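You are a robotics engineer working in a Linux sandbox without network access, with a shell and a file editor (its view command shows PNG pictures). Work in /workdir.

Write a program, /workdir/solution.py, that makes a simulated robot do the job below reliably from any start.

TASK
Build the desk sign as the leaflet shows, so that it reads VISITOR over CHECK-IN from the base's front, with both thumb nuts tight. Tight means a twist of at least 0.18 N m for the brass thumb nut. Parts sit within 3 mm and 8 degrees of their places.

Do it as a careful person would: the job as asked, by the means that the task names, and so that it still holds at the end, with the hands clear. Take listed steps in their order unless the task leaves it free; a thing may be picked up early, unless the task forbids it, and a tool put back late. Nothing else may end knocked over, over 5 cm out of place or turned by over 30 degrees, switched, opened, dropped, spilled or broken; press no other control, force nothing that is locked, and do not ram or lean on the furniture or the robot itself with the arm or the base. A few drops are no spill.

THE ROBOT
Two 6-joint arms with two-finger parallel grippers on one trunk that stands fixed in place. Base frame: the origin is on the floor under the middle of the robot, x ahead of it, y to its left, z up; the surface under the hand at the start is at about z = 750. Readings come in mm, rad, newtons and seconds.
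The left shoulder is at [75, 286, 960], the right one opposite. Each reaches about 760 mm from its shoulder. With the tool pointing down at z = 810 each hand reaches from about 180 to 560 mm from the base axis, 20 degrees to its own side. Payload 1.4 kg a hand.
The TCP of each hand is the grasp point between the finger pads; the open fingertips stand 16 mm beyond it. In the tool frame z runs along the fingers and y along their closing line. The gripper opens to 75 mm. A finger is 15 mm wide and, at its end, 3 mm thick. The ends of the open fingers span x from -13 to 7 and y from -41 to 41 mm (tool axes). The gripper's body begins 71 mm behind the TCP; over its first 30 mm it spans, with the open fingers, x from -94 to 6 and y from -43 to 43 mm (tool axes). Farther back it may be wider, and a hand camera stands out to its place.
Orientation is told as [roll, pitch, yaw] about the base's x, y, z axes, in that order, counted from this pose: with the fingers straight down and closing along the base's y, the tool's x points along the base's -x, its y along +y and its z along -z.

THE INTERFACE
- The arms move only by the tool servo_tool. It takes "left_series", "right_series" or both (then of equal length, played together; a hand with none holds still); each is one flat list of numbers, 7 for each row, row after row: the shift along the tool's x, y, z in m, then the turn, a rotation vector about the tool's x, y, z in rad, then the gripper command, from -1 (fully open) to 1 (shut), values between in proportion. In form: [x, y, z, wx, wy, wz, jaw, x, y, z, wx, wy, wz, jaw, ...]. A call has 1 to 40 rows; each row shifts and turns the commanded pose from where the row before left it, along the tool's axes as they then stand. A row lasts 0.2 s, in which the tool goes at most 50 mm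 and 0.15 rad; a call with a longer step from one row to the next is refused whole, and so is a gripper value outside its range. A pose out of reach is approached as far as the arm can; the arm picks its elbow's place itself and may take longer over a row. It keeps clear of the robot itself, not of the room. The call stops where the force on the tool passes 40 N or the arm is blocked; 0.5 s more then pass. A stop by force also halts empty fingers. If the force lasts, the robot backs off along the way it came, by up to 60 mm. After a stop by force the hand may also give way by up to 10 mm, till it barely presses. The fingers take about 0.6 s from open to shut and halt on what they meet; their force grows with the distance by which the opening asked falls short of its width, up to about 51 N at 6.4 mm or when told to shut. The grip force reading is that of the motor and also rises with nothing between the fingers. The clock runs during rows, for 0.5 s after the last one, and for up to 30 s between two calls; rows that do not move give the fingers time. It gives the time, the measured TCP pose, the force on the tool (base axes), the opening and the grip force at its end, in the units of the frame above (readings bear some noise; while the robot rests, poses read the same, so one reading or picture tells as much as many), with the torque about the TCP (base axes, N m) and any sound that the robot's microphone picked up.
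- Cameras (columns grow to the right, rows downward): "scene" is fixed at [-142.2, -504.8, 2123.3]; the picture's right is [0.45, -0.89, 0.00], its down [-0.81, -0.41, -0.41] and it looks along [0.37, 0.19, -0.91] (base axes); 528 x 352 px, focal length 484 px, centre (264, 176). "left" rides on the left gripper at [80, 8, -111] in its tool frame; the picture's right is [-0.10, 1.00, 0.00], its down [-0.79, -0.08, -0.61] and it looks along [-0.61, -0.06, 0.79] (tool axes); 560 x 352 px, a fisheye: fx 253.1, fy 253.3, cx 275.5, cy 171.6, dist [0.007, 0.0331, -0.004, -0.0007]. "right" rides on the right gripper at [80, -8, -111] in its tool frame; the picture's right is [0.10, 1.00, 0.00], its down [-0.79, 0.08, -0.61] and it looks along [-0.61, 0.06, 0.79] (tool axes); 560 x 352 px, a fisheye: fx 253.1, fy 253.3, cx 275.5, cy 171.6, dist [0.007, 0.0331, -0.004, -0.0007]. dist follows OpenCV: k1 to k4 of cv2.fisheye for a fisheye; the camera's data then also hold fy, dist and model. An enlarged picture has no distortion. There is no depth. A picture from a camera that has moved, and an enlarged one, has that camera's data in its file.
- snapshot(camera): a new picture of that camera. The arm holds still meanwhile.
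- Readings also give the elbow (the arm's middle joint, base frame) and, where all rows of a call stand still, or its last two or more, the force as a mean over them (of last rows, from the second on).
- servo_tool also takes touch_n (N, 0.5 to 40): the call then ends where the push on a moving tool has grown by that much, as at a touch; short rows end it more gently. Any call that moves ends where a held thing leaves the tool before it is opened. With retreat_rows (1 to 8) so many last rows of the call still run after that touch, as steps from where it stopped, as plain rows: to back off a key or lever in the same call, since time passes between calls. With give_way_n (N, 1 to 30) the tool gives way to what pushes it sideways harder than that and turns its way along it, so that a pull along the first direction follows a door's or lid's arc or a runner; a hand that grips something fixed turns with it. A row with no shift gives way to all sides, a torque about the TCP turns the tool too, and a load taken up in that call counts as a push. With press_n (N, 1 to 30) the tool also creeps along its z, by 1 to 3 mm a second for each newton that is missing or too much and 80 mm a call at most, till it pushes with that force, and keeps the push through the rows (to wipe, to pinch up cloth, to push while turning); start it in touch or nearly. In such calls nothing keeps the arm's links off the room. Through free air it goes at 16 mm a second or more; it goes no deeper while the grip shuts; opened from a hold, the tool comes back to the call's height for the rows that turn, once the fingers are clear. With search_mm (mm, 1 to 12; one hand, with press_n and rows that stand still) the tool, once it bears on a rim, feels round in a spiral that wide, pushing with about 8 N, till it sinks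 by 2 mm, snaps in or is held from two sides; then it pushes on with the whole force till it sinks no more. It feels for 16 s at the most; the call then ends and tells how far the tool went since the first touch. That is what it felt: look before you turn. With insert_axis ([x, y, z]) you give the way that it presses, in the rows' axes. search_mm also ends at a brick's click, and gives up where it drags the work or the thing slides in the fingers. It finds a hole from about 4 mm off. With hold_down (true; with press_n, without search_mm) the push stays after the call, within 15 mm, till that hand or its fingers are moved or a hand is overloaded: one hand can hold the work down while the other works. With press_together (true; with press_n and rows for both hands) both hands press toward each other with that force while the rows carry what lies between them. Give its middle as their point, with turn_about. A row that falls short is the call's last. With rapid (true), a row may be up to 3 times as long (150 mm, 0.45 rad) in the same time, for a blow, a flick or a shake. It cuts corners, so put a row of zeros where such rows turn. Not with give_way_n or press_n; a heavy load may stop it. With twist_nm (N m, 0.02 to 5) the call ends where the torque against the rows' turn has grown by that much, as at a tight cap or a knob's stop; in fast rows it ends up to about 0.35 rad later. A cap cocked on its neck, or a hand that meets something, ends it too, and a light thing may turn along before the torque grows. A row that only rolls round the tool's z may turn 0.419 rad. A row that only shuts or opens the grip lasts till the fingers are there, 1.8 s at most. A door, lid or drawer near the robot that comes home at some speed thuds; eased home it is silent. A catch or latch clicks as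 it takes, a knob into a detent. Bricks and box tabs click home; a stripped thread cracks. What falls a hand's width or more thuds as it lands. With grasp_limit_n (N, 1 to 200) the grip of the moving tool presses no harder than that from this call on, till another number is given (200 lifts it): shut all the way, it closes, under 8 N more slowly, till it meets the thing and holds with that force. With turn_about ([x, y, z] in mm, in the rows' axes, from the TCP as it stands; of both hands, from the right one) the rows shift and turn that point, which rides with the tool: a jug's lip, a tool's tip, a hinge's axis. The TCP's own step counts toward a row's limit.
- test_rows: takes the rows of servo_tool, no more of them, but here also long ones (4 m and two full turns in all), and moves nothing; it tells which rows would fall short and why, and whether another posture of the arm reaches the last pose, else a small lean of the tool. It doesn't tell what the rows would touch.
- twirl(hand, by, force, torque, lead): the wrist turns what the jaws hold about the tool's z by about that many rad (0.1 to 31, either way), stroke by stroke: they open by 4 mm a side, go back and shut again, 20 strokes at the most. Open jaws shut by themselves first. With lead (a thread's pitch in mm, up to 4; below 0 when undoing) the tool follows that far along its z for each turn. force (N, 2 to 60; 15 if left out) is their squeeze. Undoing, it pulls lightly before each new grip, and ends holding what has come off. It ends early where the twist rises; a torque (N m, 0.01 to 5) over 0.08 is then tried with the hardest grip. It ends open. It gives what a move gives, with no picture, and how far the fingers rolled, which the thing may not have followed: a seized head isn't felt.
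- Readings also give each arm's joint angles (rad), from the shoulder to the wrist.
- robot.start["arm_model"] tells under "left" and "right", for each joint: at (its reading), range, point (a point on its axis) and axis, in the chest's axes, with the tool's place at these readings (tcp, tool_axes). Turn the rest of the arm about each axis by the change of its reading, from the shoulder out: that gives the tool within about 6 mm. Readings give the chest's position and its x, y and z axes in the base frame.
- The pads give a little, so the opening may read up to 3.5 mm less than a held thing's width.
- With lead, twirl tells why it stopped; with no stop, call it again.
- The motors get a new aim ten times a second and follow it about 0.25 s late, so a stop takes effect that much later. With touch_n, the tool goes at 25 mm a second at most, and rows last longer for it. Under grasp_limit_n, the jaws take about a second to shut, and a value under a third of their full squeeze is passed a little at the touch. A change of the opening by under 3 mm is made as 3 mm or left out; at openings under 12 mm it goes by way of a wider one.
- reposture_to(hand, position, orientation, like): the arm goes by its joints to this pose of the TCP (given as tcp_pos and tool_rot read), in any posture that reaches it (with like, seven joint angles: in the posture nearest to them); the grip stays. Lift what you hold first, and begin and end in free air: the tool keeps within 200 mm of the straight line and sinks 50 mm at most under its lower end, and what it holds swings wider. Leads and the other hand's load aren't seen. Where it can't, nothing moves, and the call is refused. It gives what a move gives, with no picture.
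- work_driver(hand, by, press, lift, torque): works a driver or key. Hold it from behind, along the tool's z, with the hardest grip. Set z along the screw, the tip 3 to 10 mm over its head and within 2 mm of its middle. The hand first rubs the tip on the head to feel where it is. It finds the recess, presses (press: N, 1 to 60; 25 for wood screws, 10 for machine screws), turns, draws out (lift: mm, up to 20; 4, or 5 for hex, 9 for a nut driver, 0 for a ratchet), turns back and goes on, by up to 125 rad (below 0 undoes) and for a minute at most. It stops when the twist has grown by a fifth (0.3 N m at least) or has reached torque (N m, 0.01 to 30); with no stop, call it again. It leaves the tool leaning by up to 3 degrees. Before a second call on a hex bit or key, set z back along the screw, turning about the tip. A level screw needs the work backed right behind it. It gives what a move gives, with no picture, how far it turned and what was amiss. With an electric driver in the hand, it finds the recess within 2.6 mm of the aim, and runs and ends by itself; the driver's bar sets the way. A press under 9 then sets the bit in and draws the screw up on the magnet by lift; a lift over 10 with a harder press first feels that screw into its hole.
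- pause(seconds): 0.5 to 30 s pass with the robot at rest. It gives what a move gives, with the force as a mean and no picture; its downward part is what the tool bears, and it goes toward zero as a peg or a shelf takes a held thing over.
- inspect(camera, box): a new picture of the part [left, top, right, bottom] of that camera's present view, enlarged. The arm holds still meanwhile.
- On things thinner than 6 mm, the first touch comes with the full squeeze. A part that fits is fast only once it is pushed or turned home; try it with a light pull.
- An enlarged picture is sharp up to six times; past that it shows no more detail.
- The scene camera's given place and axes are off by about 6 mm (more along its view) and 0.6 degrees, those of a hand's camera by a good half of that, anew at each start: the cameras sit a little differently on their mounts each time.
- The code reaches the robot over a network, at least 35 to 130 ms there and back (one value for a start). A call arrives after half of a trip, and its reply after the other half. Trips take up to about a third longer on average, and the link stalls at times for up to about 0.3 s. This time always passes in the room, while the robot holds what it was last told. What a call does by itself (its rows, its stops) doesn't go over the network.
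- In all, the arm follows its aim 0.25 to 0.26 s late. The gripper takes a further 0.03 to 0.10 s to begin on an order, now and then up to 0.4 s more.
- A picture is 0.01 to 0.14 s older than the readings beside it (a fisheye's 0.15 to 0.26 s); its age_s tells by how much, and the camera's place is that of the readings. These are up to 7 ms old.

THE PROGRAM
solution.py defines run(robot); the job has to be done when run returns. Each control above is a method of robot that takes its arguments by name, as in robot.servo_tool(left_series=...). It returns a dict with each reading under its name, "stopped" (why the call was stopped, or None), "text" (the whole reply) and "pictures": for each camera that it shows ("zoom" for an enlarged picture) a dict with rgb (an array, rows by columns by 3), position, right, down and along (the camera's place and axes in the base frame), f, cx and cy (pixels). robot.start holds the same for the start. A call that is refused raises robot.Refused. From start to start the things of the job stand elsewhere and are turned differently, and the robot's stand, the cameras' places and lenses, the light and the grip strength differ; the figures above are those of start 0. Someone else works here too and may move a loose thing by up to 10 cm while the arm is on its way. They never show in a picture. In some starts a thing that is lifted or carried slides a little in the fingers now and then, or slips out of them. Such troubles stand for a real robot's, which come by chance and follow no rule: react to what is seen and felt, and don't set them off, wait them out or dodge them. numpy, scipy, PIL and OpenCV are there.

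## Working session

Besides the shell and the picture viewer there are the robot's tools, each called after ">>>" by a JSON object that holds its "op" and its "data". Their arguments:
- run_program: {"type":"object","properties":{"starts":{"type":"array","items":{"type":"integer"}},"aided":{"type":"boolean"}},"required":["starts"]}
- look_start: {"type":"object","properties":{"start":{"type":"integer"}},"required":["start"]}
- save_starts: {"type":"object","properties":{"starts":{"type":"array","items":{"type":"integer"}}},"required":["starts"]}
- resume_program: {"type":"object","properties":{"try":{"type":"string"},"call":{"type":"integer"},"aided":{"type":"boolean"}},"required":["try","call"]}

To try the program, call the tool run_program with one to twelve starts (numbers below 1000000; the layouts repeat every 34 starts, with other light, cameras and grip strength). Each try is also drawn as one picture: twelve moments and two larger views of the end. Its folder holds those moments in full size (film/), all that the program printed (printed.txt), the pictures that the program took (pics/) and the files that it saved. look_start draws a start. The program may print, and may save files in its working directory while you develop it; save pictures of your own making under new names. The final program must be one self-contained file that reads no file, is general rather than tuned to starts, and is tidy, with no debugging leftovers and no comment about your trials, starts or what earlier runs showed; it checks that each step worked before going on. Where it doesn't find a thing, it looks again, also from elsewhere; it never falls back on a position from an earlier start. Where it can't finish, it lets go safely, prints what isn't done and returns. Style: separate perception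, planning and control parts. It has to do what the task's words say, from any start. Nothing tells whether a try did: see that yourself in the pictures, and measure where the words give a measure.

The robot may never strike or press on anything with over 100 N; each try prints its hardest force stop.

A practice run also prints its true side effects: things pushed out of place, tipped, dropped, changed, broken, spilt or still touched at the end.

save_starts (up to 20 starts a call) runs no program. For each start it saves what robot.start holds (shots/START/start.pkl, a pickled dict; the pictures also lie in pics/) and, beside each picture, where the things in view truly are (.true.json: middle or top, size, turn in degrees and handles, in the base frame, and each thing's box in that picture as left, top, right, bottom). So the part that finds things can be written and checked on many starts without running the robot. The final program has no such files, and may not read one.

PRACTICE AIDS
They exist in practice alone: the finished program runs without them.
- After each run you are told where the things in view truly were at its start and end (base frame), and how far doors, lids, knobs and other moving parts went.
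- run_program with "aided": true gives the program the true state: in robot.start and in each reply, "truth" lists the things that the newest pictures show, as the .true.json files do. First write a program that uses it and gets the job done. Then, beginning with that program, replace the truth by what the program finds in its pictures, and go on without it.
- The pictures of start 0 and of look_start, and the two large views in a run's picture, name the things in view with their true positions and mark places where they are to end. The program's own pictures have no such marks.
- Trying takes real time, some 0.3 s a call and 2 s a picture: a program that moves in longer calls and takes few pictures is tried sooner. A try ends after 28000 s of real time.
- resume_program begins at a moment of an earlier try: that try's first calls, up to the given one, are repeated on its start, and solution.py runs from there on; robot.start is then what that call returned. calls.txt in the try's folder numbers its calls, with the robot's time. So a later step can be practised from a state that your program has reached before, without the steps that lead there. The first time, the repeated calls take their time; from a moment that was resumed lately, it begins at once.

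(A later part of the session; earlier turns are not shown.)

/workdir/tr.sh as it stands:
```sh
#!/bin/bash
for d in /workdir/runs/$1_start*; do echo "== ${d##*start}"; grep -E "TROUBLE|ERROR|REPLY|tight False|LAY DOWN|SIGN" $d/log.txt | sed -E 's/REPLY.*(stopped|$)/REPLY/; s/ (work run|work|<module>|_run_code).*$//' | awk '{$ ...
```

>>> {"op": "run_program", "data": {"starts": [163,156,157,164,167,137,152,139,153,159,146,148]}}

```text
start 163: the program ran to its end; ended at 2661 s after 1167 calls; force stops 0; side effects: none; picture: runs/043_start163/film.png
truly, at the start (base frame, mm): slotted rail middle [466.0, -254.0, 771.0], turned -92.0 degrees; top rail middle [404.0, -253.0, 769.0], turned -92.0 degrees; letter c tile middle [209.0, 100.0, 774.0], turned -123.0 degrees; letter h tile middle [347.0, -562.0, 779.0], turned -90.0 degrees; letter e tile middle [589.0, 42.0, 774.0], turned -120.0 degrees; letter c tile middle [184.0, -661.0, 774.0], turned -30.0 degrees; letter k tile middle [517.0, -486.0, 774.0], turned -135.0 degrees; dash tile middle [349.0, 168.0, 774.0], turned 5.0 degrees; letter i tile middle [350.0, 50.0, 779.0], turned -90.0 degrees; letter n tile middle [215.0, -266.0, 774.0], turned -115.0 degrees; letter v tile middle [206.0, 11.0, 774.0], turned 81.0 degrees; letter i tile middle [422.0, -615.0, 779.0], turned -90.0 degrees; letter s tile middle [425.0, 102.0, 779.0], turned -90.0 degrees; letter i tile middle [170.0, -493.0, 774.0], turned 27.0 degrees; letter t tile middle [349.0, -2.0, 779.0], turned -90.0 degrees; letter o tile middle [392.0, -684.0, 774.0], turned -102.0 degrees
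truly, at the end (base frame, mm): slotted rail middle [310.0, -249.0, 821.0], turned -90.0 degrees; top rail middle [310.0, -248.0, 875.0], turned -90.0 degrees; letter c tile middle [310.0, -130.0, 789.0], turned -90.0 degrees; letter h tile middle [309.0, -164.0, 789.0], turned -91.0 degrees; letter e tile middle [310.0, -198.0, 789.0], turned -90.0 degrees; letter c tile middle [310.0, -232.0, 789.0], turned -90.0 degrees; letter k tile middle [309.0, -266.0, 789.0], turned -90.0 degrees; dash tile middle [309.0, -300.0, 789.0], turned -90.0 degrees; letter i tile middle [309.0, -180.0, 845.0], turned -90.0 degrees; letter n tile middle [309.0, -368.0, 789.0], turned -90.0 degrees; letter v tile middle [310.0, -147.0, 845.0], turned -90.0 degrees; letter i tile middle [310.0, -249.0, 845.0], turned -90.0 degrees; letter s tile middle [310.0, -215.0, 845.0], turned -90.0 degrees; letter i tile middle [309.0, -334.0, 789.0], turned -89.0 degrees; letter t tile middle [309.0, -282.0, 845.0], turned -90.0 degrees; letter o tile middle [309.0, -317.0, 845.0], turned -91.0 degrees
trouble: None
t 2661 recoveries 1 due 0

start 156: the program ran to its end; ended at 2297 s after 1046 calls; force stops 0; side effects: none; picture: runs/043_start156/film.png
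truly, at the start (base frame, mm): slotted rail middle [516.0, -146.0, 771.0], turned -93.0 degrees; top rail middle [454.0, -143.0, 769.0], turned -93.0 degrees; letter c tile middle [405.0, 267.0, 774.0], turned 22.0 degrees; letter h tile middle [399.0, -450.0, 779.0], turned -90.0 degrees; letter e tile middle [618.0, 128.0, 774.0], turned -145.0 degrees; letter c tile middle [210.0, -446.0, 774.0], turned -178.0 degrees; letter k tile middle [550.0, -518.0, 774.0], turned -162.0 degrees; dash tile middle [237.0, 233.0, 774.0], turned 49.0 degrees; letter i tile middle [400.0, 150.0, 779.0], turned -90.0 degrees; letter n tile middle [243.0, -208.0, 774.0], turned 121.0 degrees; letter v tile middle [196.0, 1.0, 774.0], turned -49.0 degrees; letter i tile middle [474.0, -502.0, 779.0], turned -90.0 degrees; letter s tile middle [475.0, 202.0, 779.0], turned -90.0 degrees; letter i tile middle [414.0, -352.0, 774.0], turned -32.0 degrees; letter t tile middle [209.0, -119.0, 774.0], turned 46.0 degrees; letter o tile middle [512.0, -341.0, 774.0], turned 174.0 degrees
truly, at the end (base frame, mm): slotted rail middle [359.0, -149.0, 821.0], turned -90.0 degrees; top rail middle [360.0, -149.0, 875.0], turned -90.0 degrees; letter c tile middle [359.0, -132.0, 789.0], turned -91.0 degrees; letter h tile middle [359.0, -64.0, 789.0], turned -90.0 degrees; letter e tile middle [360.0, -98.0, 789.0], turned -90.0 degrees; letter c tile middle [360.0, -30.0, 789.0], turned -91.0 degrees; letter k tile middle [360.0, -167.0, 789.0], turned -90.0 degrees; dash tile middle [359.0, -200.0, 789.0], turned -90.0 degrees; letter i tile middle [359.0, -81.0, 845.0], turned -91.0 degrees; letter n tile middle [359.0, -268.0, 789.0], turned -90.0 degrees; letter v tile middle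 [359.0, -47.0, 845.0], turned -90.0 degrees; letter i tile middle [359.0, -149.0, 845.0], turned -90.0 degrees; letter s tile middle [359.0, -115.0, 845.0], turned -90.0 degrees; letter i tile middle [359.0, -234.0, 789.0], turned -90.0 degrees; letter t tile middle [359.0, -183.0, 845.0], turned -90.0 degrees; letter o tile middle [359.0, -217.0, 845.0], turned -91.0 degrees
trouble: None
t 2297 recoveries 0 due 0

start 157: the program ran to its end; ended at 2283 s after 1011 calls; force stops 0; side effects: none; picture: runs/043_start157/film.png
truly, at the start (base frame, mm): slotted rail middle [516.0, -250.0, 771.0], turned -90.0 degrees; top rail middle [454.0, -250.0, 769.0], turned -90.0 degrees; letter c tile middle [238.0, 49.0, 774.0], turned -110.0 degrees; letter h tile middle [399.0, -550.0, 779.0], turned -90.0 degrees; letter e tile middle [555.0, 18.0, 774.0], turned 93.0 degrees; letter c tile middle [241.0, -478.0, 774.0], turned 131.0 degrees; letter k tile middle [651.0, -496.0, 774.0], turned -14.0 degrees; dash tile middle [264.0, -8.0, 774.0], turned 39.0 degrees; letter i tile middle [400.0, 50.0, 779.0], turned -90.0 degrees; letter n tile middle [399.0, -498.0, 779.0], turned -90.0 degrees; letter v tile middle [220.0, 117.0, 774.0], turned -160.0 degrees; letter i tile middle [474.0, -602.0, 779.0], turned -90.0 degrees; letter s tile middle [475.0, 102.0, 779.0], turned -90.0 degrees; letter i tile middle [225.0, -542.0, 774.0], turned 77.0 degrees; letter t tile middle [237.0, -300.0, 774.0], turned -98.0 degrees; letter o tile middle [420.0, -663.0, 774.0], turned 79.0 degrees
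truly, at the end (base frame, mm): slotted rail middle [361.0, -249.0, 821.0], turned -90.0 degrees; top rail middle [360.0, -249.0, 875.0], turned -90.0 degrees; letter c tile middle [359.0, -233.0, 789.0], turned -91.0 degrees; letter h tile middle [360.0, -164.0, 789.0], turned -89.0 degrees; letter e tile middle [360.0, -198.0, 789.0], turned -91.0 degrees; letter c tile middle [360.0, -130.0, 789.0], turned -91.0 degrees; letter k tile middle [360.0, -266.0, 789.0], turned -90.0 degrees; dash tile middle [359.0, -300.0, 789.0], turned -90.0 degrees; letter i tile middle [359.0, -334.0, 789.0], turned -91.0 degrees; letter n tile middle [359.0, -368.0, 789.0], turned -89.0 degrees; letter v tile middle [361.0, -147.0, 845.0], turned -90.0 degrees; letter i tile middle [360.0, -249.0, 845.0], turned -90.0 degrees; letter s tile middle [360.0, -215.0, 845.0], turned -90.0 degrees; letter i tile middle [360.0, -181.0, 845.0], turned -91.0 degrees; letter t tile middle [360.0, -283.0, 845.0], turned -90.0 degrees; letter o tile middle [360.0, -317.0, 845.0], turned -90.0 degrees
trouble: None
t 2283 recoveries 1 due 0

start 164: the program ran to its end; ended at 2425 s after 1074 calls; force stops 0; side effects: none; picture: runs/043_start164/film.png
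truly, at the start (base frame, mm): slotted rail middle [466.0, -200.0, 771.0], turned -90.0 degrees; top rail middle [404.0, -200.0, 769.0], turned -90.0 degrees; letter c tile middle [178.0, 234.0, 774.0], turned -137.0 degrees; letter h tile middle [349.0, -500.0, 779.0], turned -90.0 degrees; letter e tile middle [401.0, -8.0, 774.0], turned -18.0 degrees; letter c tile middle [226.0, -199.0, 774.0], turned -138.0 degrees; letter k tile middle [484.0, -594.0, 774.0], turned -26.0 degrees; dash tile middle [229.0, -126.0, 774.0], turned -162.0 degrees; letter i tile middle [349.0, 100.0, 779.0], turned -90.0 degrees; letter n tile middle [201.0, -333.0, 774.0], turned 29.0 degrees; letter v tile middle [179.0, 24.0, 774.0], turned -169.0 degrees; letter i tile middle [424.0, -552.0, 779.0], turned -90.0 degrees; letter s tile middle [424.0, 152.0, 779.0], turned -90.0 degrees; letter i tile middle [309.0, -614.0, 774.0], turned -15.0 degrees; letter t tile middle [356.0, 5.0, 774.0], turned 171.0 degrees; letter o tile middle [496.0, -462.0, 774.0], turned 96.0 degrees
truly, at the end (base frame, mm): slotted rail middle [309.0, -199.0, 821.0], turned -90.0 degrees; top rail middle [309.0, -199.0, 875.0], turned -90.0 degrees; letter c tile middle [309.0, -183.0, 789.0], turned -90.0 degrees; letter h tile middle [310.0, -114.0, 789.0], turned -91.0 degrees; letter e tile middle [310.0, -148.0, 789.0], turned -90.0 degrees; letter c tile middle [310.0, -80.0, 789.0], turned -90.0 degrees; letter k tile middle [309.0, -217.0, 789.0], turned -90.0 degrees; dash tile middle [309.0, -250.0, 789.0], turned -90.0 degrees; letter i tile middle [309.0, -284.0, 789.0], turned -91.0 degrees; letter n tile middle [309.0, -319.0, 789.0], turned -90.0 degrees; letter v tile middle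 [309.0, -97.0, 845.0], turned -90.0 degrees; letter i tile middle [309.0, -131.0, 845.0], turned -91.0 degrees; letter s tile middle [309.0, -165.0, 845.0], turned -91.0 degrees; letter i tile middle [309.0, -199.0, 845.0], turned -91.0 degrees; letter t tile middle [309.0, -233.0, 845.0], turned -91.0 degrees; letter o tile middle [309.0, -267.0, 845.0], turned -90.0 degrees
trouble: None
t 2425 recoveries 2 due 0

start 167: the program ran to its end; ended at 2462 s after 1114 calls; force stops 0; side effects: none; picture: runs/043_start167/film.png
truly, at the start (base frame, mm): slotted rail middle [478.0, -75.0, 771.0], turned 95.0 degrees; top rail middle [404.0, -100.0, 769.0], turned -90.0 degrees; letter c tile middle [357.0, 304.0, 774.0], turned -178.0 degrees; letter h tile middle [349.0, -400.0, 779.0], turned -90.0 degrees; letter e tile middle [580.0, 151.0, 774.0], turned 48.0 degrees; letter c tile middle [191.0, -243.0, 774.0], turned -177.0 degrees; letter k tile middle [486.0, -502.0, 774.0], turned 168.0 degrees; dash tile middle [185.0, 324.0, 756.0], turned -44.0 degrees; letter i tile middle [350.0, 200.0, 779.0], turned -90.0 degrees; letter n tile middle [303.0, -515.0, 774.0], turned 156.0 degrees; letter v tile middle [221.0, 137.0, 774.0], turned -114.0 degrees; letter i tile middle [424.0, -452.0, 779.0], turned -90.0 degrees; letter s tile middle [425.0, 252.0, 779.0], turned -90.0 degrees; letter i tile middle [187.0, -57.0, 774.0], turned 135.0 degrees; letter t tile middle [309.0, 319.0, 774.0], turned -16.0 degrees; letter o tile middle [464.0, -274.0, 774.0], turned 19.0 degrees
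truly, at the end (base frame, mm): slotted rail middle [309.0, -99.0, 821.0], turned 90.0 degrees; top rail middle [309.0, -99.0, 875.0], turned -90.0 degrees; letter c tile middle [309.0, -82.0, 789.0], turned -90.0 degrees; letter h tile middle [309.0, -14.0, 789.0], turned -89.0 degrees; letter e tile middle [309.0, -48.0, 789.0], turned -91.0 degrees; letter c tile middle [309.0, 20.0, 789.0], turned -90.0 degrees; letter k tile middle [309.0, -116.0, 789.0], turned -90.0 degrees; dash tile middle [309.0, -150.0, 789.0], turned -89.0 degrees; letter i tile middle [309.0, -184.0, 789.0], turned -91.0 degrees; letter n tile middle [309.0, -219.0, 789.0], turned -90.0 degrees; letter v tile middle [309.0, 3.0, 845.0], turned -90.0 degrees; letter i tile middle [309.0, -31.0, 845.0], turned -91.0 degrees; letter s tile middle [308.0, -65.0, 845.0], turned -90.0 degrees; letter i tile middle [308.0, -99.0, 845.0], turned -90.0 degrees; letter t tile middle [308.0, -133.0, 845.0], turned -90.0 degrees; letter r tile middle [308.0, -201.0, 845.0], turned -91.0 degrees
trouble: None
t 2462 recoveries 3 due 0

start 137: the program ran to its end; ended at 2361 s after 1054 calls; force stops 0; side effects: none; picture: runs/043_start137/film.png
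truly, at the start (base frame, mm): slotted rail middle [566.0, -200.0, 771.0], turned -90.0 degrees; top rail middle [504.0, -200.0, 769.0], turned -90.0 degrees; letter c tile middle [317.0, 134.0, 774.0], turned 112.0 degrees; letter h tile middle [449.0, -500.0, 779.0], turned -90.0 degrees; letter e tile middle [592.0, 69.0, 774.0], turned -85.0 degrees; letter c tile middle [289.0, -284.0, 774.0], turned -141.0 degrees; letter k tile middle [661.0, -454.0, 774.0], turned -179.0 degrees; dash tile middle [276.0, 36.0, 774.0], turned 118.0 degrees; letter i tile middle [450.0, 100.0, 779.0], turned -90.0 degrees; letter n tile middle [278.0, -498.0, 774.0], turned -106.0 degrees; letter v tile middle [401.0, 201.0, 764.0], turned 180.0 degrees; letter i tile middle [524.0, -552.0, 779.0], turned -90.0 degrees; letter s tile middle [525.0, 152.0, 779.0], turned -90.0 degrees; letter i tile middle [273.0, -642.0, 774.0], turned -148.0 degrees; letter t tile middle [363.0, 254.0, 774.0], turned -98.0 degrees; letter o tile middle [606.0, -459.0, 774.0], turned 64.0 degrees
truly, at the end (base frame, mm): slotted rail middle [409.0, -199.0, 821.0], turned -90.0 degrees; top rail middle [410.0, -199.0, 875.0], turned -90.0 degrees; letter c tile middle [409.0, -182.0, 789.0], turned -90.0 degrees; letter h tile middle [409.0, -114.0, 789.0], turned -90.0 degrees; letter e tile middle [409.0, -149.0, 789.0], turned -90.0 degrees; letter c tile middle [409.0, -80.0, 789.0], turned -90.0 degrees; letter k tile middle [409.0, -217.0, 789.0], turned -90.0 degrees; dash tile middle [409.0, -250.0, 789.0], turned -90.0 degrees; letter i tile middle [409.0, -284.0, 789.0], turned -90.0 degrees; letter n tile middle [409.0, -319.0, 789.0], turned -89.0 degrees; letter v tile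 middle [408.0, -97.0, 845.0], turned -89.0 degrees; letter i tile middle [408.0, -131.0, 845.0], turned -90.0 degrees; letter s tile middle [408.0, -165.0, 845.0], turned -90.0 degrees; letter i tile middle [408.0, -199.0, 845.0], turned -90.0 degrees; letter t tile middle [408.0, -233.0, 845.0], turned -90.0 degrees; letter o tile middle [408.0, -267.0, 845.0], turned -90.0 degrees
trouble: None
t 2361 recoveries 1 due 0

start 152: the program ran to its end; ended at 2330 s after 1015 calls; force stops 0; side effects: none; picture: runs/043_start152/film.png
truly, at the start (base frame, mm): slotted rail middle [515.0, -99.0, 771.0], turned -88.0 degrees; top rail middle [453.0, -101.0, 769.0], turned -88.0 degrees; letter c tile middle [221.0, 26.0, 774.0], turned -47.0 degrees; letter h tile middle [400.0, -400.0, 779.0], turned -90.0 degrees; letter e tile middle [531.0, 303.0, 774.0], turned -177.0 degrees; letter c tile middle [376.0, -299.0, 774.0], turned 158.0 degrees; letter k tile middle [601.0, -399.0, 774.0], turned 94.0 degrees; dash tile middle [378.0, 343.0, 774.0], turned -83.0 degrees; letter i tile middle [400.0, 200.0, 779.0], turned -90.0 degrees; letter n tile middle [199.0, -501.0, 774.0], turned 153.0 degrees; letter v tile middle [258.0, -53.0, 774.0], turned -14.0 degrees; letter i tile middle [475.0, -452.0, 779.0], turned -90.0 degrees; letter s tile middle [475.0, 252.0, 779.0], turned -90.0 degrees; letter i tile middle [413.0, -510.0, 774.0], turned -146.0 degrees; letter t tile middle [399.0, 148.0, 779.0], turned -90.0 degrees; letter o tile middle [629.0, -485.0, 774.0], turned 0.0 degrees
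truly, at the end (base frame, mm): slotted rail middle [359.0, -99.0, 821.0], turned -90.0 degrees; top rail middle [360.0, -98.0, 875.0], turned -90.0 degrees; letter c tile middle [359.0, 20.0, 789.0], turned -91.0 degrees; letter h tile middle [359.0, -14.0, 789.0], turned -91.0 degrees; letter e tile middle [359.0, -48.0, 789.0], turned -90.0 degrees; letter c tile middle [359.0, -82.0, 789.0], turned -90.0 degrees; letter k tile middle [359.0, -116.0, 789.0], turned -90.0 degrees; dash tile middle [359.0, -150.0, 789.0], turned -90.0 degrees; letter i tile middle [359.0, -184.0, 789.0], turned -90.0 degrees; letter n tile middle [359.0, -218.0, 789.0], turned -89.0 degrees; letter v tile middle [359.0, 4.0, 845.0], turned -89.0 degrees; letter i tile middle [359.0, -31.0, 845.0], turned -91.0 degrees; letter t tile middle [359.0, -132.0, 845.0], turned -90.0 degrees; letter o tile middle [359.0, -167.0, 845.0], turned -90.0 degrees; letter r tile middle [358.0, -200.0, 845.0], turned -91.0 degrees; brass thumb nut middle [360.0, 53.0, 888.0], turned 2.0 degrees
trouble: None
t 2330 recoveries 1 due 0

start 139: the program ran to its end; ended at 2433 s after 1109 calls; force stops 0; side effects: none; picture: runs/043_start139/film.png
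truly, at the start (base frame, mm): slotted rail middle [567.0, -183.0, 771.0], turned -92.0 degrees; top rail middle [505.0, -181.0, 769.0], turned -92.0 degrees; letter c tile middle [415.0, 267.0, 774.0], turned 15.0 degrees; letter h tile middle [444.0, -484.0, 779.0], turned -93.0 degrees; letter e tile middle [574.0, 14.0, 774.0], turned 18.0 degrees; letter c tile middle [255.0, -279.0, 774.0], turned 32.0 degrees; letter k tile middle [665.0, -505.0, 774.0], turned -71.0 degrees; dash tile middle [375.0, 152.0, 779.0], turned -90.0 degrees; letter i tile middle [450.0, 100.0, 779.0], turned -90.0 degrees; letter n tile middle [309.0, -289.0, 774.0], turned -24.0 degrees; letter v tile middle [309.0, -102.0, 774.0], turned -150.0 degrees; letter i tile middle [516.0, -540.0, 779.0], turned -93.0 degrees; letter s tile middle [525.0, 152.0, 779.0], turned -90.0 degrees; letter i tile middle [437.0, -634.0, 774.0], turned -39.0 degrees; letter t tile middle [254.0, -143.0, 774.0], turned 178.0 degrees; letter o tile middle [546.0, -378.0, 774.0], turned -164.0 degrees
truly, at the end (base frame, mm): slotted rail middle [409.0, -199.0, 821.0], turned -90.0 degrees; top rail middle [410.0, -199.0, 875.0], turned -90.0 degrees; letter c tile middle [409.0, -182.0, 789.0], turned -90.0 degrees; letter h tile middle [409.0, -114.0, 789.0], turned -90.0 degrees; letter e tile middle [409.0, -149.0, 789.0], turned -90.0 degrees; letter c tile middle [409.0, -80.0, 789.0], turned -91.0 degrees; letter k tile middle [409.0, -217.0, 789.0], turned -90.0 degrees; dash tile middle [409.0, -250.0, 789.0], turned -90.0 degrees; letter i tile middle [409.0, -285.0, 789.0], turned -90.0 degrees; letter n tile middle [409.0, -319.0, 789.0], turned -90.0 degrees; letter v tile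 middle [408.0, -97.0, 845.0], turned -90.0 degrees; letter i tile middle [408.0, -131.0, 845.0], turned -90.0 degrees; letter s tile middle [408.0, -165.0, 845.0], turned -91.0 degrees; letter i tile middle [408.0, -199.0, 845.0], turned -91.0 degrees; letter t tile middle [408.0, -233.0, 845.0], turned -90.0 degrees; letter o tile middle [408.0, -267.0, 845.0], turned -90.0 degrees
trouble: None
t 2433 recoveries 2 due 0

start 153: the program ran to its end; ended at 2399 s after 1075 calls; force stops 0; side effects: none; picture: runs/043_start153/film.png
truly, at the start (base frame, mm): slotted rail middle [516.0, -155.0, 771.0], turned -90.0 degrees; top rail middle [454.0, -155.0, 769.0], turned -90.0 degrees; letter c tile middle [342.0, 279.0, 774.0], turned 128.0 degrees; letter h tile middle [396.0, -459.0, 779.0], turned -92.0 degrees; letter e tile middle [616.0, 206.0, 774.0], turned -140.0 degrees; letter c tile middle [358.0, -629.0, 774.0], turned 0.0 degrees; letter k tile middle [528.0, -366.0, 774.0], turned -92.0 degrees; dash tile middle [327.0, 327.0, 774.0], turned 125.0 degrees; letter i tile middle [400.0, 150.0, 779.0], turned -90.0 degrees; letter n tile middle [254.0, -611.0, 774.0], turned 69.0 degrees; letter v tile middle [210.0, -71.0, 774.0], turned 105.0 degrees; letter i tile middle [470.0, -513.0, 779.0], turned -92.0 degrees; letter s tile middle [475.0, 202.0, 779.0], turned -90.0 degrees; letter i tile middle [216.0, -548.0, 774.0], turned -149.0 degrees; letter t tile middle [400.0, 98.0, 779.0], turned -90.0 degrees; letter o tile middle [564.0, -498.0, 774.0], turned 7.0 degrees
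truly, at the end (base frame, mm): slotted rail middle [359.0, -149.0, 821.0], turned -90.0 degrees; top rail middle [359.0, -148.0, 875.0], turned -90.0 degrees; letter c tile middle [359.0, -30.0, 789.0], turned -91.0 degrees; letter h tile middle [359.0, -64.0, 789.0], turned -90.0 degrees; letter e tile middle [359.0, -99.0, 789.0], turned -90.0 degrees; letter c tile middle [359.0, -132.0, 789.0], turned -90.0 degrees; letter k tile middle [359.0, -166.0, 789.0], turned -90.0 degrees; dash tile middle [359.0, -200.0, 789.0], turned -90.0 degrees; letter i tile middle [359.0, -234.0, 789.0], turned -91.0 degrees; letter n tile middle [359.0, -268.0, 789.0], turned -90.0 degrees; letter v tile middle [359.0, -46.0, 845.0], turned -90.0 degrees; letter i tile middle [359.0, -81.0, 845.0], turned -90.0 degrees; letter t tile middle [359.0, -182.0, 845.0], turned -91.0 degrees; letter o tile middle [358.0, -217.0, 845.0], turned -90.0 degrees; letter r tile middle [358.0, -251.0, 845.0], turned -91.0 degrees; brass thumb nut middle [360.0, 3.0, 888.0], turned 132.0 degrees
trouble: None
t 2399 recoveries 1 due 0

start 159: the program ran to its end; ended at 2490 s after 1143 calls; force stops 0; side effects: none; picture: runs/043_start159/film.png
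truly, at the start (base frame, mm): slotted rail middle [516.0, -100.0, 771.0], turned -90.0 degrees; top rail middle [454.0, -100.0, 769.0], turned -90.0 degrees; letter c tile middle [354.0, 347.0, 774.0], turned -10.0 degrees; letter h tile middle [399.0, -400.0, 779.0], turned -90.0 degrees; letter e tile middle [581.0, 161.0, 774.0], turned 8.0 degrees; letter c tile middle [266.0, -485.0, 774.0], turned -36.0 degrees; letter k tile middle [553.0, -357.0, 774.0], turned -93.0 degrees; dash tile middle [383.0, 300.0, 774.0], turned 149.0 degrees; letter i tile middle [400.0, 200.0, 779.0], turned -90.0 degrees; letter n tile middle [399.0, -348.0, 779.0], turned -90.0 degrees; letter v tile middle [240.0, 171.0, 774.0], turned 115.0 degrees; letter i tile middle [474.0, -452.0, 779.0], turned -90.0 degrees; letter s tile middle [475.0, 252.0, 779.0], turned -90.0 degrees; letter i tile middle [403.0, -523.0, 774.0], turned -135.0 degrees; letter t tile middle [279.0, -124.0, 774.0], turned -118.0 degrees; letter o tile middle [623.0, -404.0, 774.0], turned -53.0 degrees
truly, at the end (base frame, mm): slotted rail middle [360.0, -99.0, 821.0], turned -90.0 degrees; top rail middle [360.0, -98.0, 875.0], turned -90.0 degrees; letter c tile middle [359.0, -82.0, 789.0], turned -91.0 degrees; letter h tile middle [360.0, -14.0, 789.0], turned -90.0 degrees; letter c tile middle [360.0, 20.0, 789.0], turned -91.0 degrees; letter k tile middle [359.0, -116.0, 789.0], turned -90.0 degrees; dash tile middle [359.0, -150.0, 789.0], turned -90.0 degrees; letter i tile middle [359.0, -184.0, 789.0], turned -92.0 degrees; letter n tile middle [359.0, -218.0, 789.0], turned -90.0 degrees; letter v tile middle [359.0, 4.0, 845.0], turned -90.0 degrees; letter i tile middle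 [359.0, -30.0, 845.0], turned -90.0 degrees; letter t tile middle [359.0, -132.0, 845.0], turned -90.0 degrees; letter o tile middle [359.0, -166.0, 845.0], turned -91.0 degrees; letter r tile middle [359.0, -200.0, 845.0], turned -90.0 degrees; brass thumb nut middle [360.0, 53.0, 888.0], turned 158.0 degrees; brass thumb nut middle [359.0, -251.0, 888.0], turned 145.0 degrees
trouble: None
t 2490 recoveries 1 due 0

start 146: the program ran to its end; ended at 2533 s after 1105 calls; force stops 0; side effects: none; picture: runs/043_start146/film.png
truly, at the start (base frame, mm): slotted rail middle [567.0, -215.0, 771.0], turned -89.0 degrees; top rail middle [505.0, -216.0, 769.0], turned -89.0 degrees; letter c tile middle [274.0, 98.0, 774.0], turned -43.0 degrees; letter h tile middle [449.0, -500.0, 779.0], turned -90.0 degrees; letter e tile middle [521.0, -20.0, 756.0], turned -17.0 degrees; letter c tile middle [248.0, -481.0, 774.0], turned -151.0 degrees; letter k tile middle [660.0, -427.0, 774.0], turned 73.0 degrees; dash tile middle [432.0, 236.0, 774.0], turned 130.0 degrees; letter i tile middle [450.0, 100.0, 779.0], turned -90.0 degrees; letter n tile middle [466.0, -631.0, 774.0], turned -48.0 degrees; letter v tile middle [276.0, -15.0, 774.0], turned 123.0 degrees; letter i tile middle [524.0, -552.0, 779.0], turned -90.0 degrees; letter s tile middle [525.0, 152.0, 779.0], turned -90.0 degrees; letter i tile middle [257.0, -273.0, 774.0], turned -72.0 degrees; letter t tile middle [426.0, 195.0, 774.0], turned 175.0 degrees; letter o tile middle [667.0, -494.0, 774.0], turned -109.0 degrees
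truly, at the end (base frame, mm): slotted rail middle [409.0, -199.0, 821.0], turned -90.0 degrees; top rail middle [409.0, -199.0, 875.0], turned -90.0 degrees; letter c tile middle [409.0, -182.0, 789.0], turned -91.0 degrees; letter h tile middle [409.0, -114.0, 789.0], turned -89.0 degrees; letter e tile middle [409.0, -148.0, 789.0], turned -90.0 degrees; letter c tile middle [409.0, -80.0, 789.0], turned -90.0 degrees; letter k tile middle [409.0, -216.0, 789.0], turned -89.0 degrees; dash tile middle [409.0, -250.0, 789.0], turned -90.0 degrees; letter i tile middle [408.0, -131.0, 845.0], turned -91.0 degrees; letter n tile middle [408.0, -318.0, 789.0], turned -90.0 degrees; letter v tile middle [408.0, -97.0, 845.0], turned -90.0 degrees; letter i tile middle [408.0, -199.0, 845.0], turned -90.0 degrees; letter s tile middle [408.0, -165.0, 845.0], turned -90.0 degrees; letter i tile middle [409.0, -284.0, 789.0], turned -91.0 degrees; letter t tile middle [408.0, -233.0, 845.0], turned -91.0 degrees; letter o tile middle [408.0, -267.0, 845.0], turned -90.0 degrees
trouble: None
t 2533 recoveries 1 due 0

start 148: the program ran to its end; ended at 2425 s after 1091 calls; force stops 0; side effects: none; picture: runs/043_start148/film.png
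truly, at the start (base frame, mm): slotted rail middle [466.0, -185.0, 771.0], turned -89.0 degrees; top rail middle [404.0, -185.0, 769.0], turned -89.0 degrees; letter c tile middle [300.0, 1.0, 774.0], turned -154.0 degrees; letter h tile middle [349.0, -500.0, 779.0], turned -90.0 degrees; letter e tile middle [555.0, 165.0, 774.0], turned -61.0 degrees; letter c tile middle [304.0, -390.0, 765.0], turned 166.0 degrees; letter k tile middle [512.0, -452.0, 774.0], turned -115.0 degrees; dash tile middle [196.0, -182.0, 774.0], turned -77.0 degrees; letter i tile middle [331.0, 123.0, 779.0], turned -87.0 degrees; letter n tile middle [153.0, -471.0, 774.0], turned -104.0 degrees; letter v tile middle [198.0, -27.0, 774.0], turned -79.0 degrees; letter i tile middle [424.0, -552.0, 779.0], turned -90.0 degrees; letter s tile middle [403.0, 178.0, 779.0], turned -87.0 degrees; letter i tile middle [237.0, -668.0, 774.0], turned 89.0 degrees; letter t tile middle [245.0, -173.0, 774.0], turned -74.0 degrees; letter o tile middle [525.0, -556.0, 774.0], turned 87.0 degrees
truly, at the end (base frame, mm): slotted rail middle [310.0, -199.0, 821.0], turned -90.0 degrees; top rail middle [309.0, -199.0, 875.0], turned -90.0 degrees; letter c tile middle [309.0, -182.0, 789.0], turned -89.0 degrees; letter h tile middle [309.0, -114.0, 789.0], turned -89.0 degrees; letter e tile middle [310.0, -148.0, 789.0], turned -90.0 degrees; letter c tile middle [310.0, -80.0, 789.0], turned -90.0 degrees; letter k tile middle [309.0, -216.0, 789.0], turned -90.0 degrees; dash tile middle [309.0, -250.0, 789.0], turned -90.0 degrees; letter i tile middle [309.0, -284.0, 789.0], turned -90.0 degrees; letter n tile middle [309.0, -318.0, 789.0], turned -89.0 degrees; letter v tile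 middle [310.0, -97.0, 845.0], turned -90.0 degrees; letter i tile middle [310.0, -130.0, 845.0], turned -90.0 degrees; letter s tile middle [310.0, -164.0, 845.0], turned -90.0 degrees; letter i tile middle [310.0, -199.0, 845.0], turned -91.0 degrees; letter t tile middle [310.0, -233.0, 845.0], turned -90.0 degrees; letter o tile middle [310.0, -266.0, 845.0], turned -90.0 degrees
trouble: None
t 2425 recoveries 0 due 0
```

```bash
cd /workdir && ./tr.sh 043
```

```text
== 137
 #388 TROUBLE the tile has turned in the fingers None < choose_side __init__ put_tile
 #1016 tight False
== 139
 #315 TROUBLE the tile has turned in the fingers None < choose_side run put_tile
 #977 TROUBLE the nut is not on its post Nut@[409 -48 893] < regrip run_down run tighten_nut
== 146
 #811 tight False
 #950 TROUBLE the nut doesn't go on its post None < run start_nut
== 148
 #855 tight False
 #933 tight False
== 152
 #568 TROUBLE a tile is not where it was None < pick handle advance fetch put_tile
 #943 tight False
 #999 REPLY
 #999 TROUBLE the left arm stopped: stopped in row 14 (left hand): the held thing left the tool; the commanded pose is now the measured one None < sen
== 153
 #1036 TROUBLE the right arm stopped: it fell short None < send open go_back regrip tighten run tighten_nut
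 #1059 REPLY
 #1059 TROUBLE the right arm stopped: stopped in row 8 (right hand): the held thing left the tool; the commanded pose is now the measured one None < s
== 156
 #1004 tight False
== 157
 #726 TROUBLE a thumb nut can't be made out Nut@[ 268 -560 758] < study handle advance fetch start_nut
== 159
 #667 REPLY
 #667 TROUBLE the right arm stopped: stopped in row 6 (right hand): the held thing left the tool; the commanded pose is now the measured one None < se
 #1082 tight False
== 163
 #969 REPLY
 #969 TROUBLE the left arm stopped: stopped in row 7 (left hand): the held thing left the tool; the commanded pose is now the measured one None < send
 #1109 tight False
 #1141 tight False
== 164
 #854 TROUBLE the right arm stopped: it fell short None < send open go_back regrip tighten run tighten_nut
 #877 TROUBLE the right arm stopped: it fell short None < send open go_back regrip tighten run tighten_nut
 #982 tight False
== 167
 #68 REPLY
 #68 TROUBLE the right arm stopped: stopped in row 6 (right hand): the held thing left the tool; the commanded pose is now the measured one None < sen
 #355 TROUBLE the tile has turned in the fingers None < choose_side run put_tile
 #838 tight False
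 #959 REPLY
 #959 TROUBLE the right arm stopped: stopped in row 7 (right hand): the held thing left the tool; the commanded pose is now the measured one None < se
```

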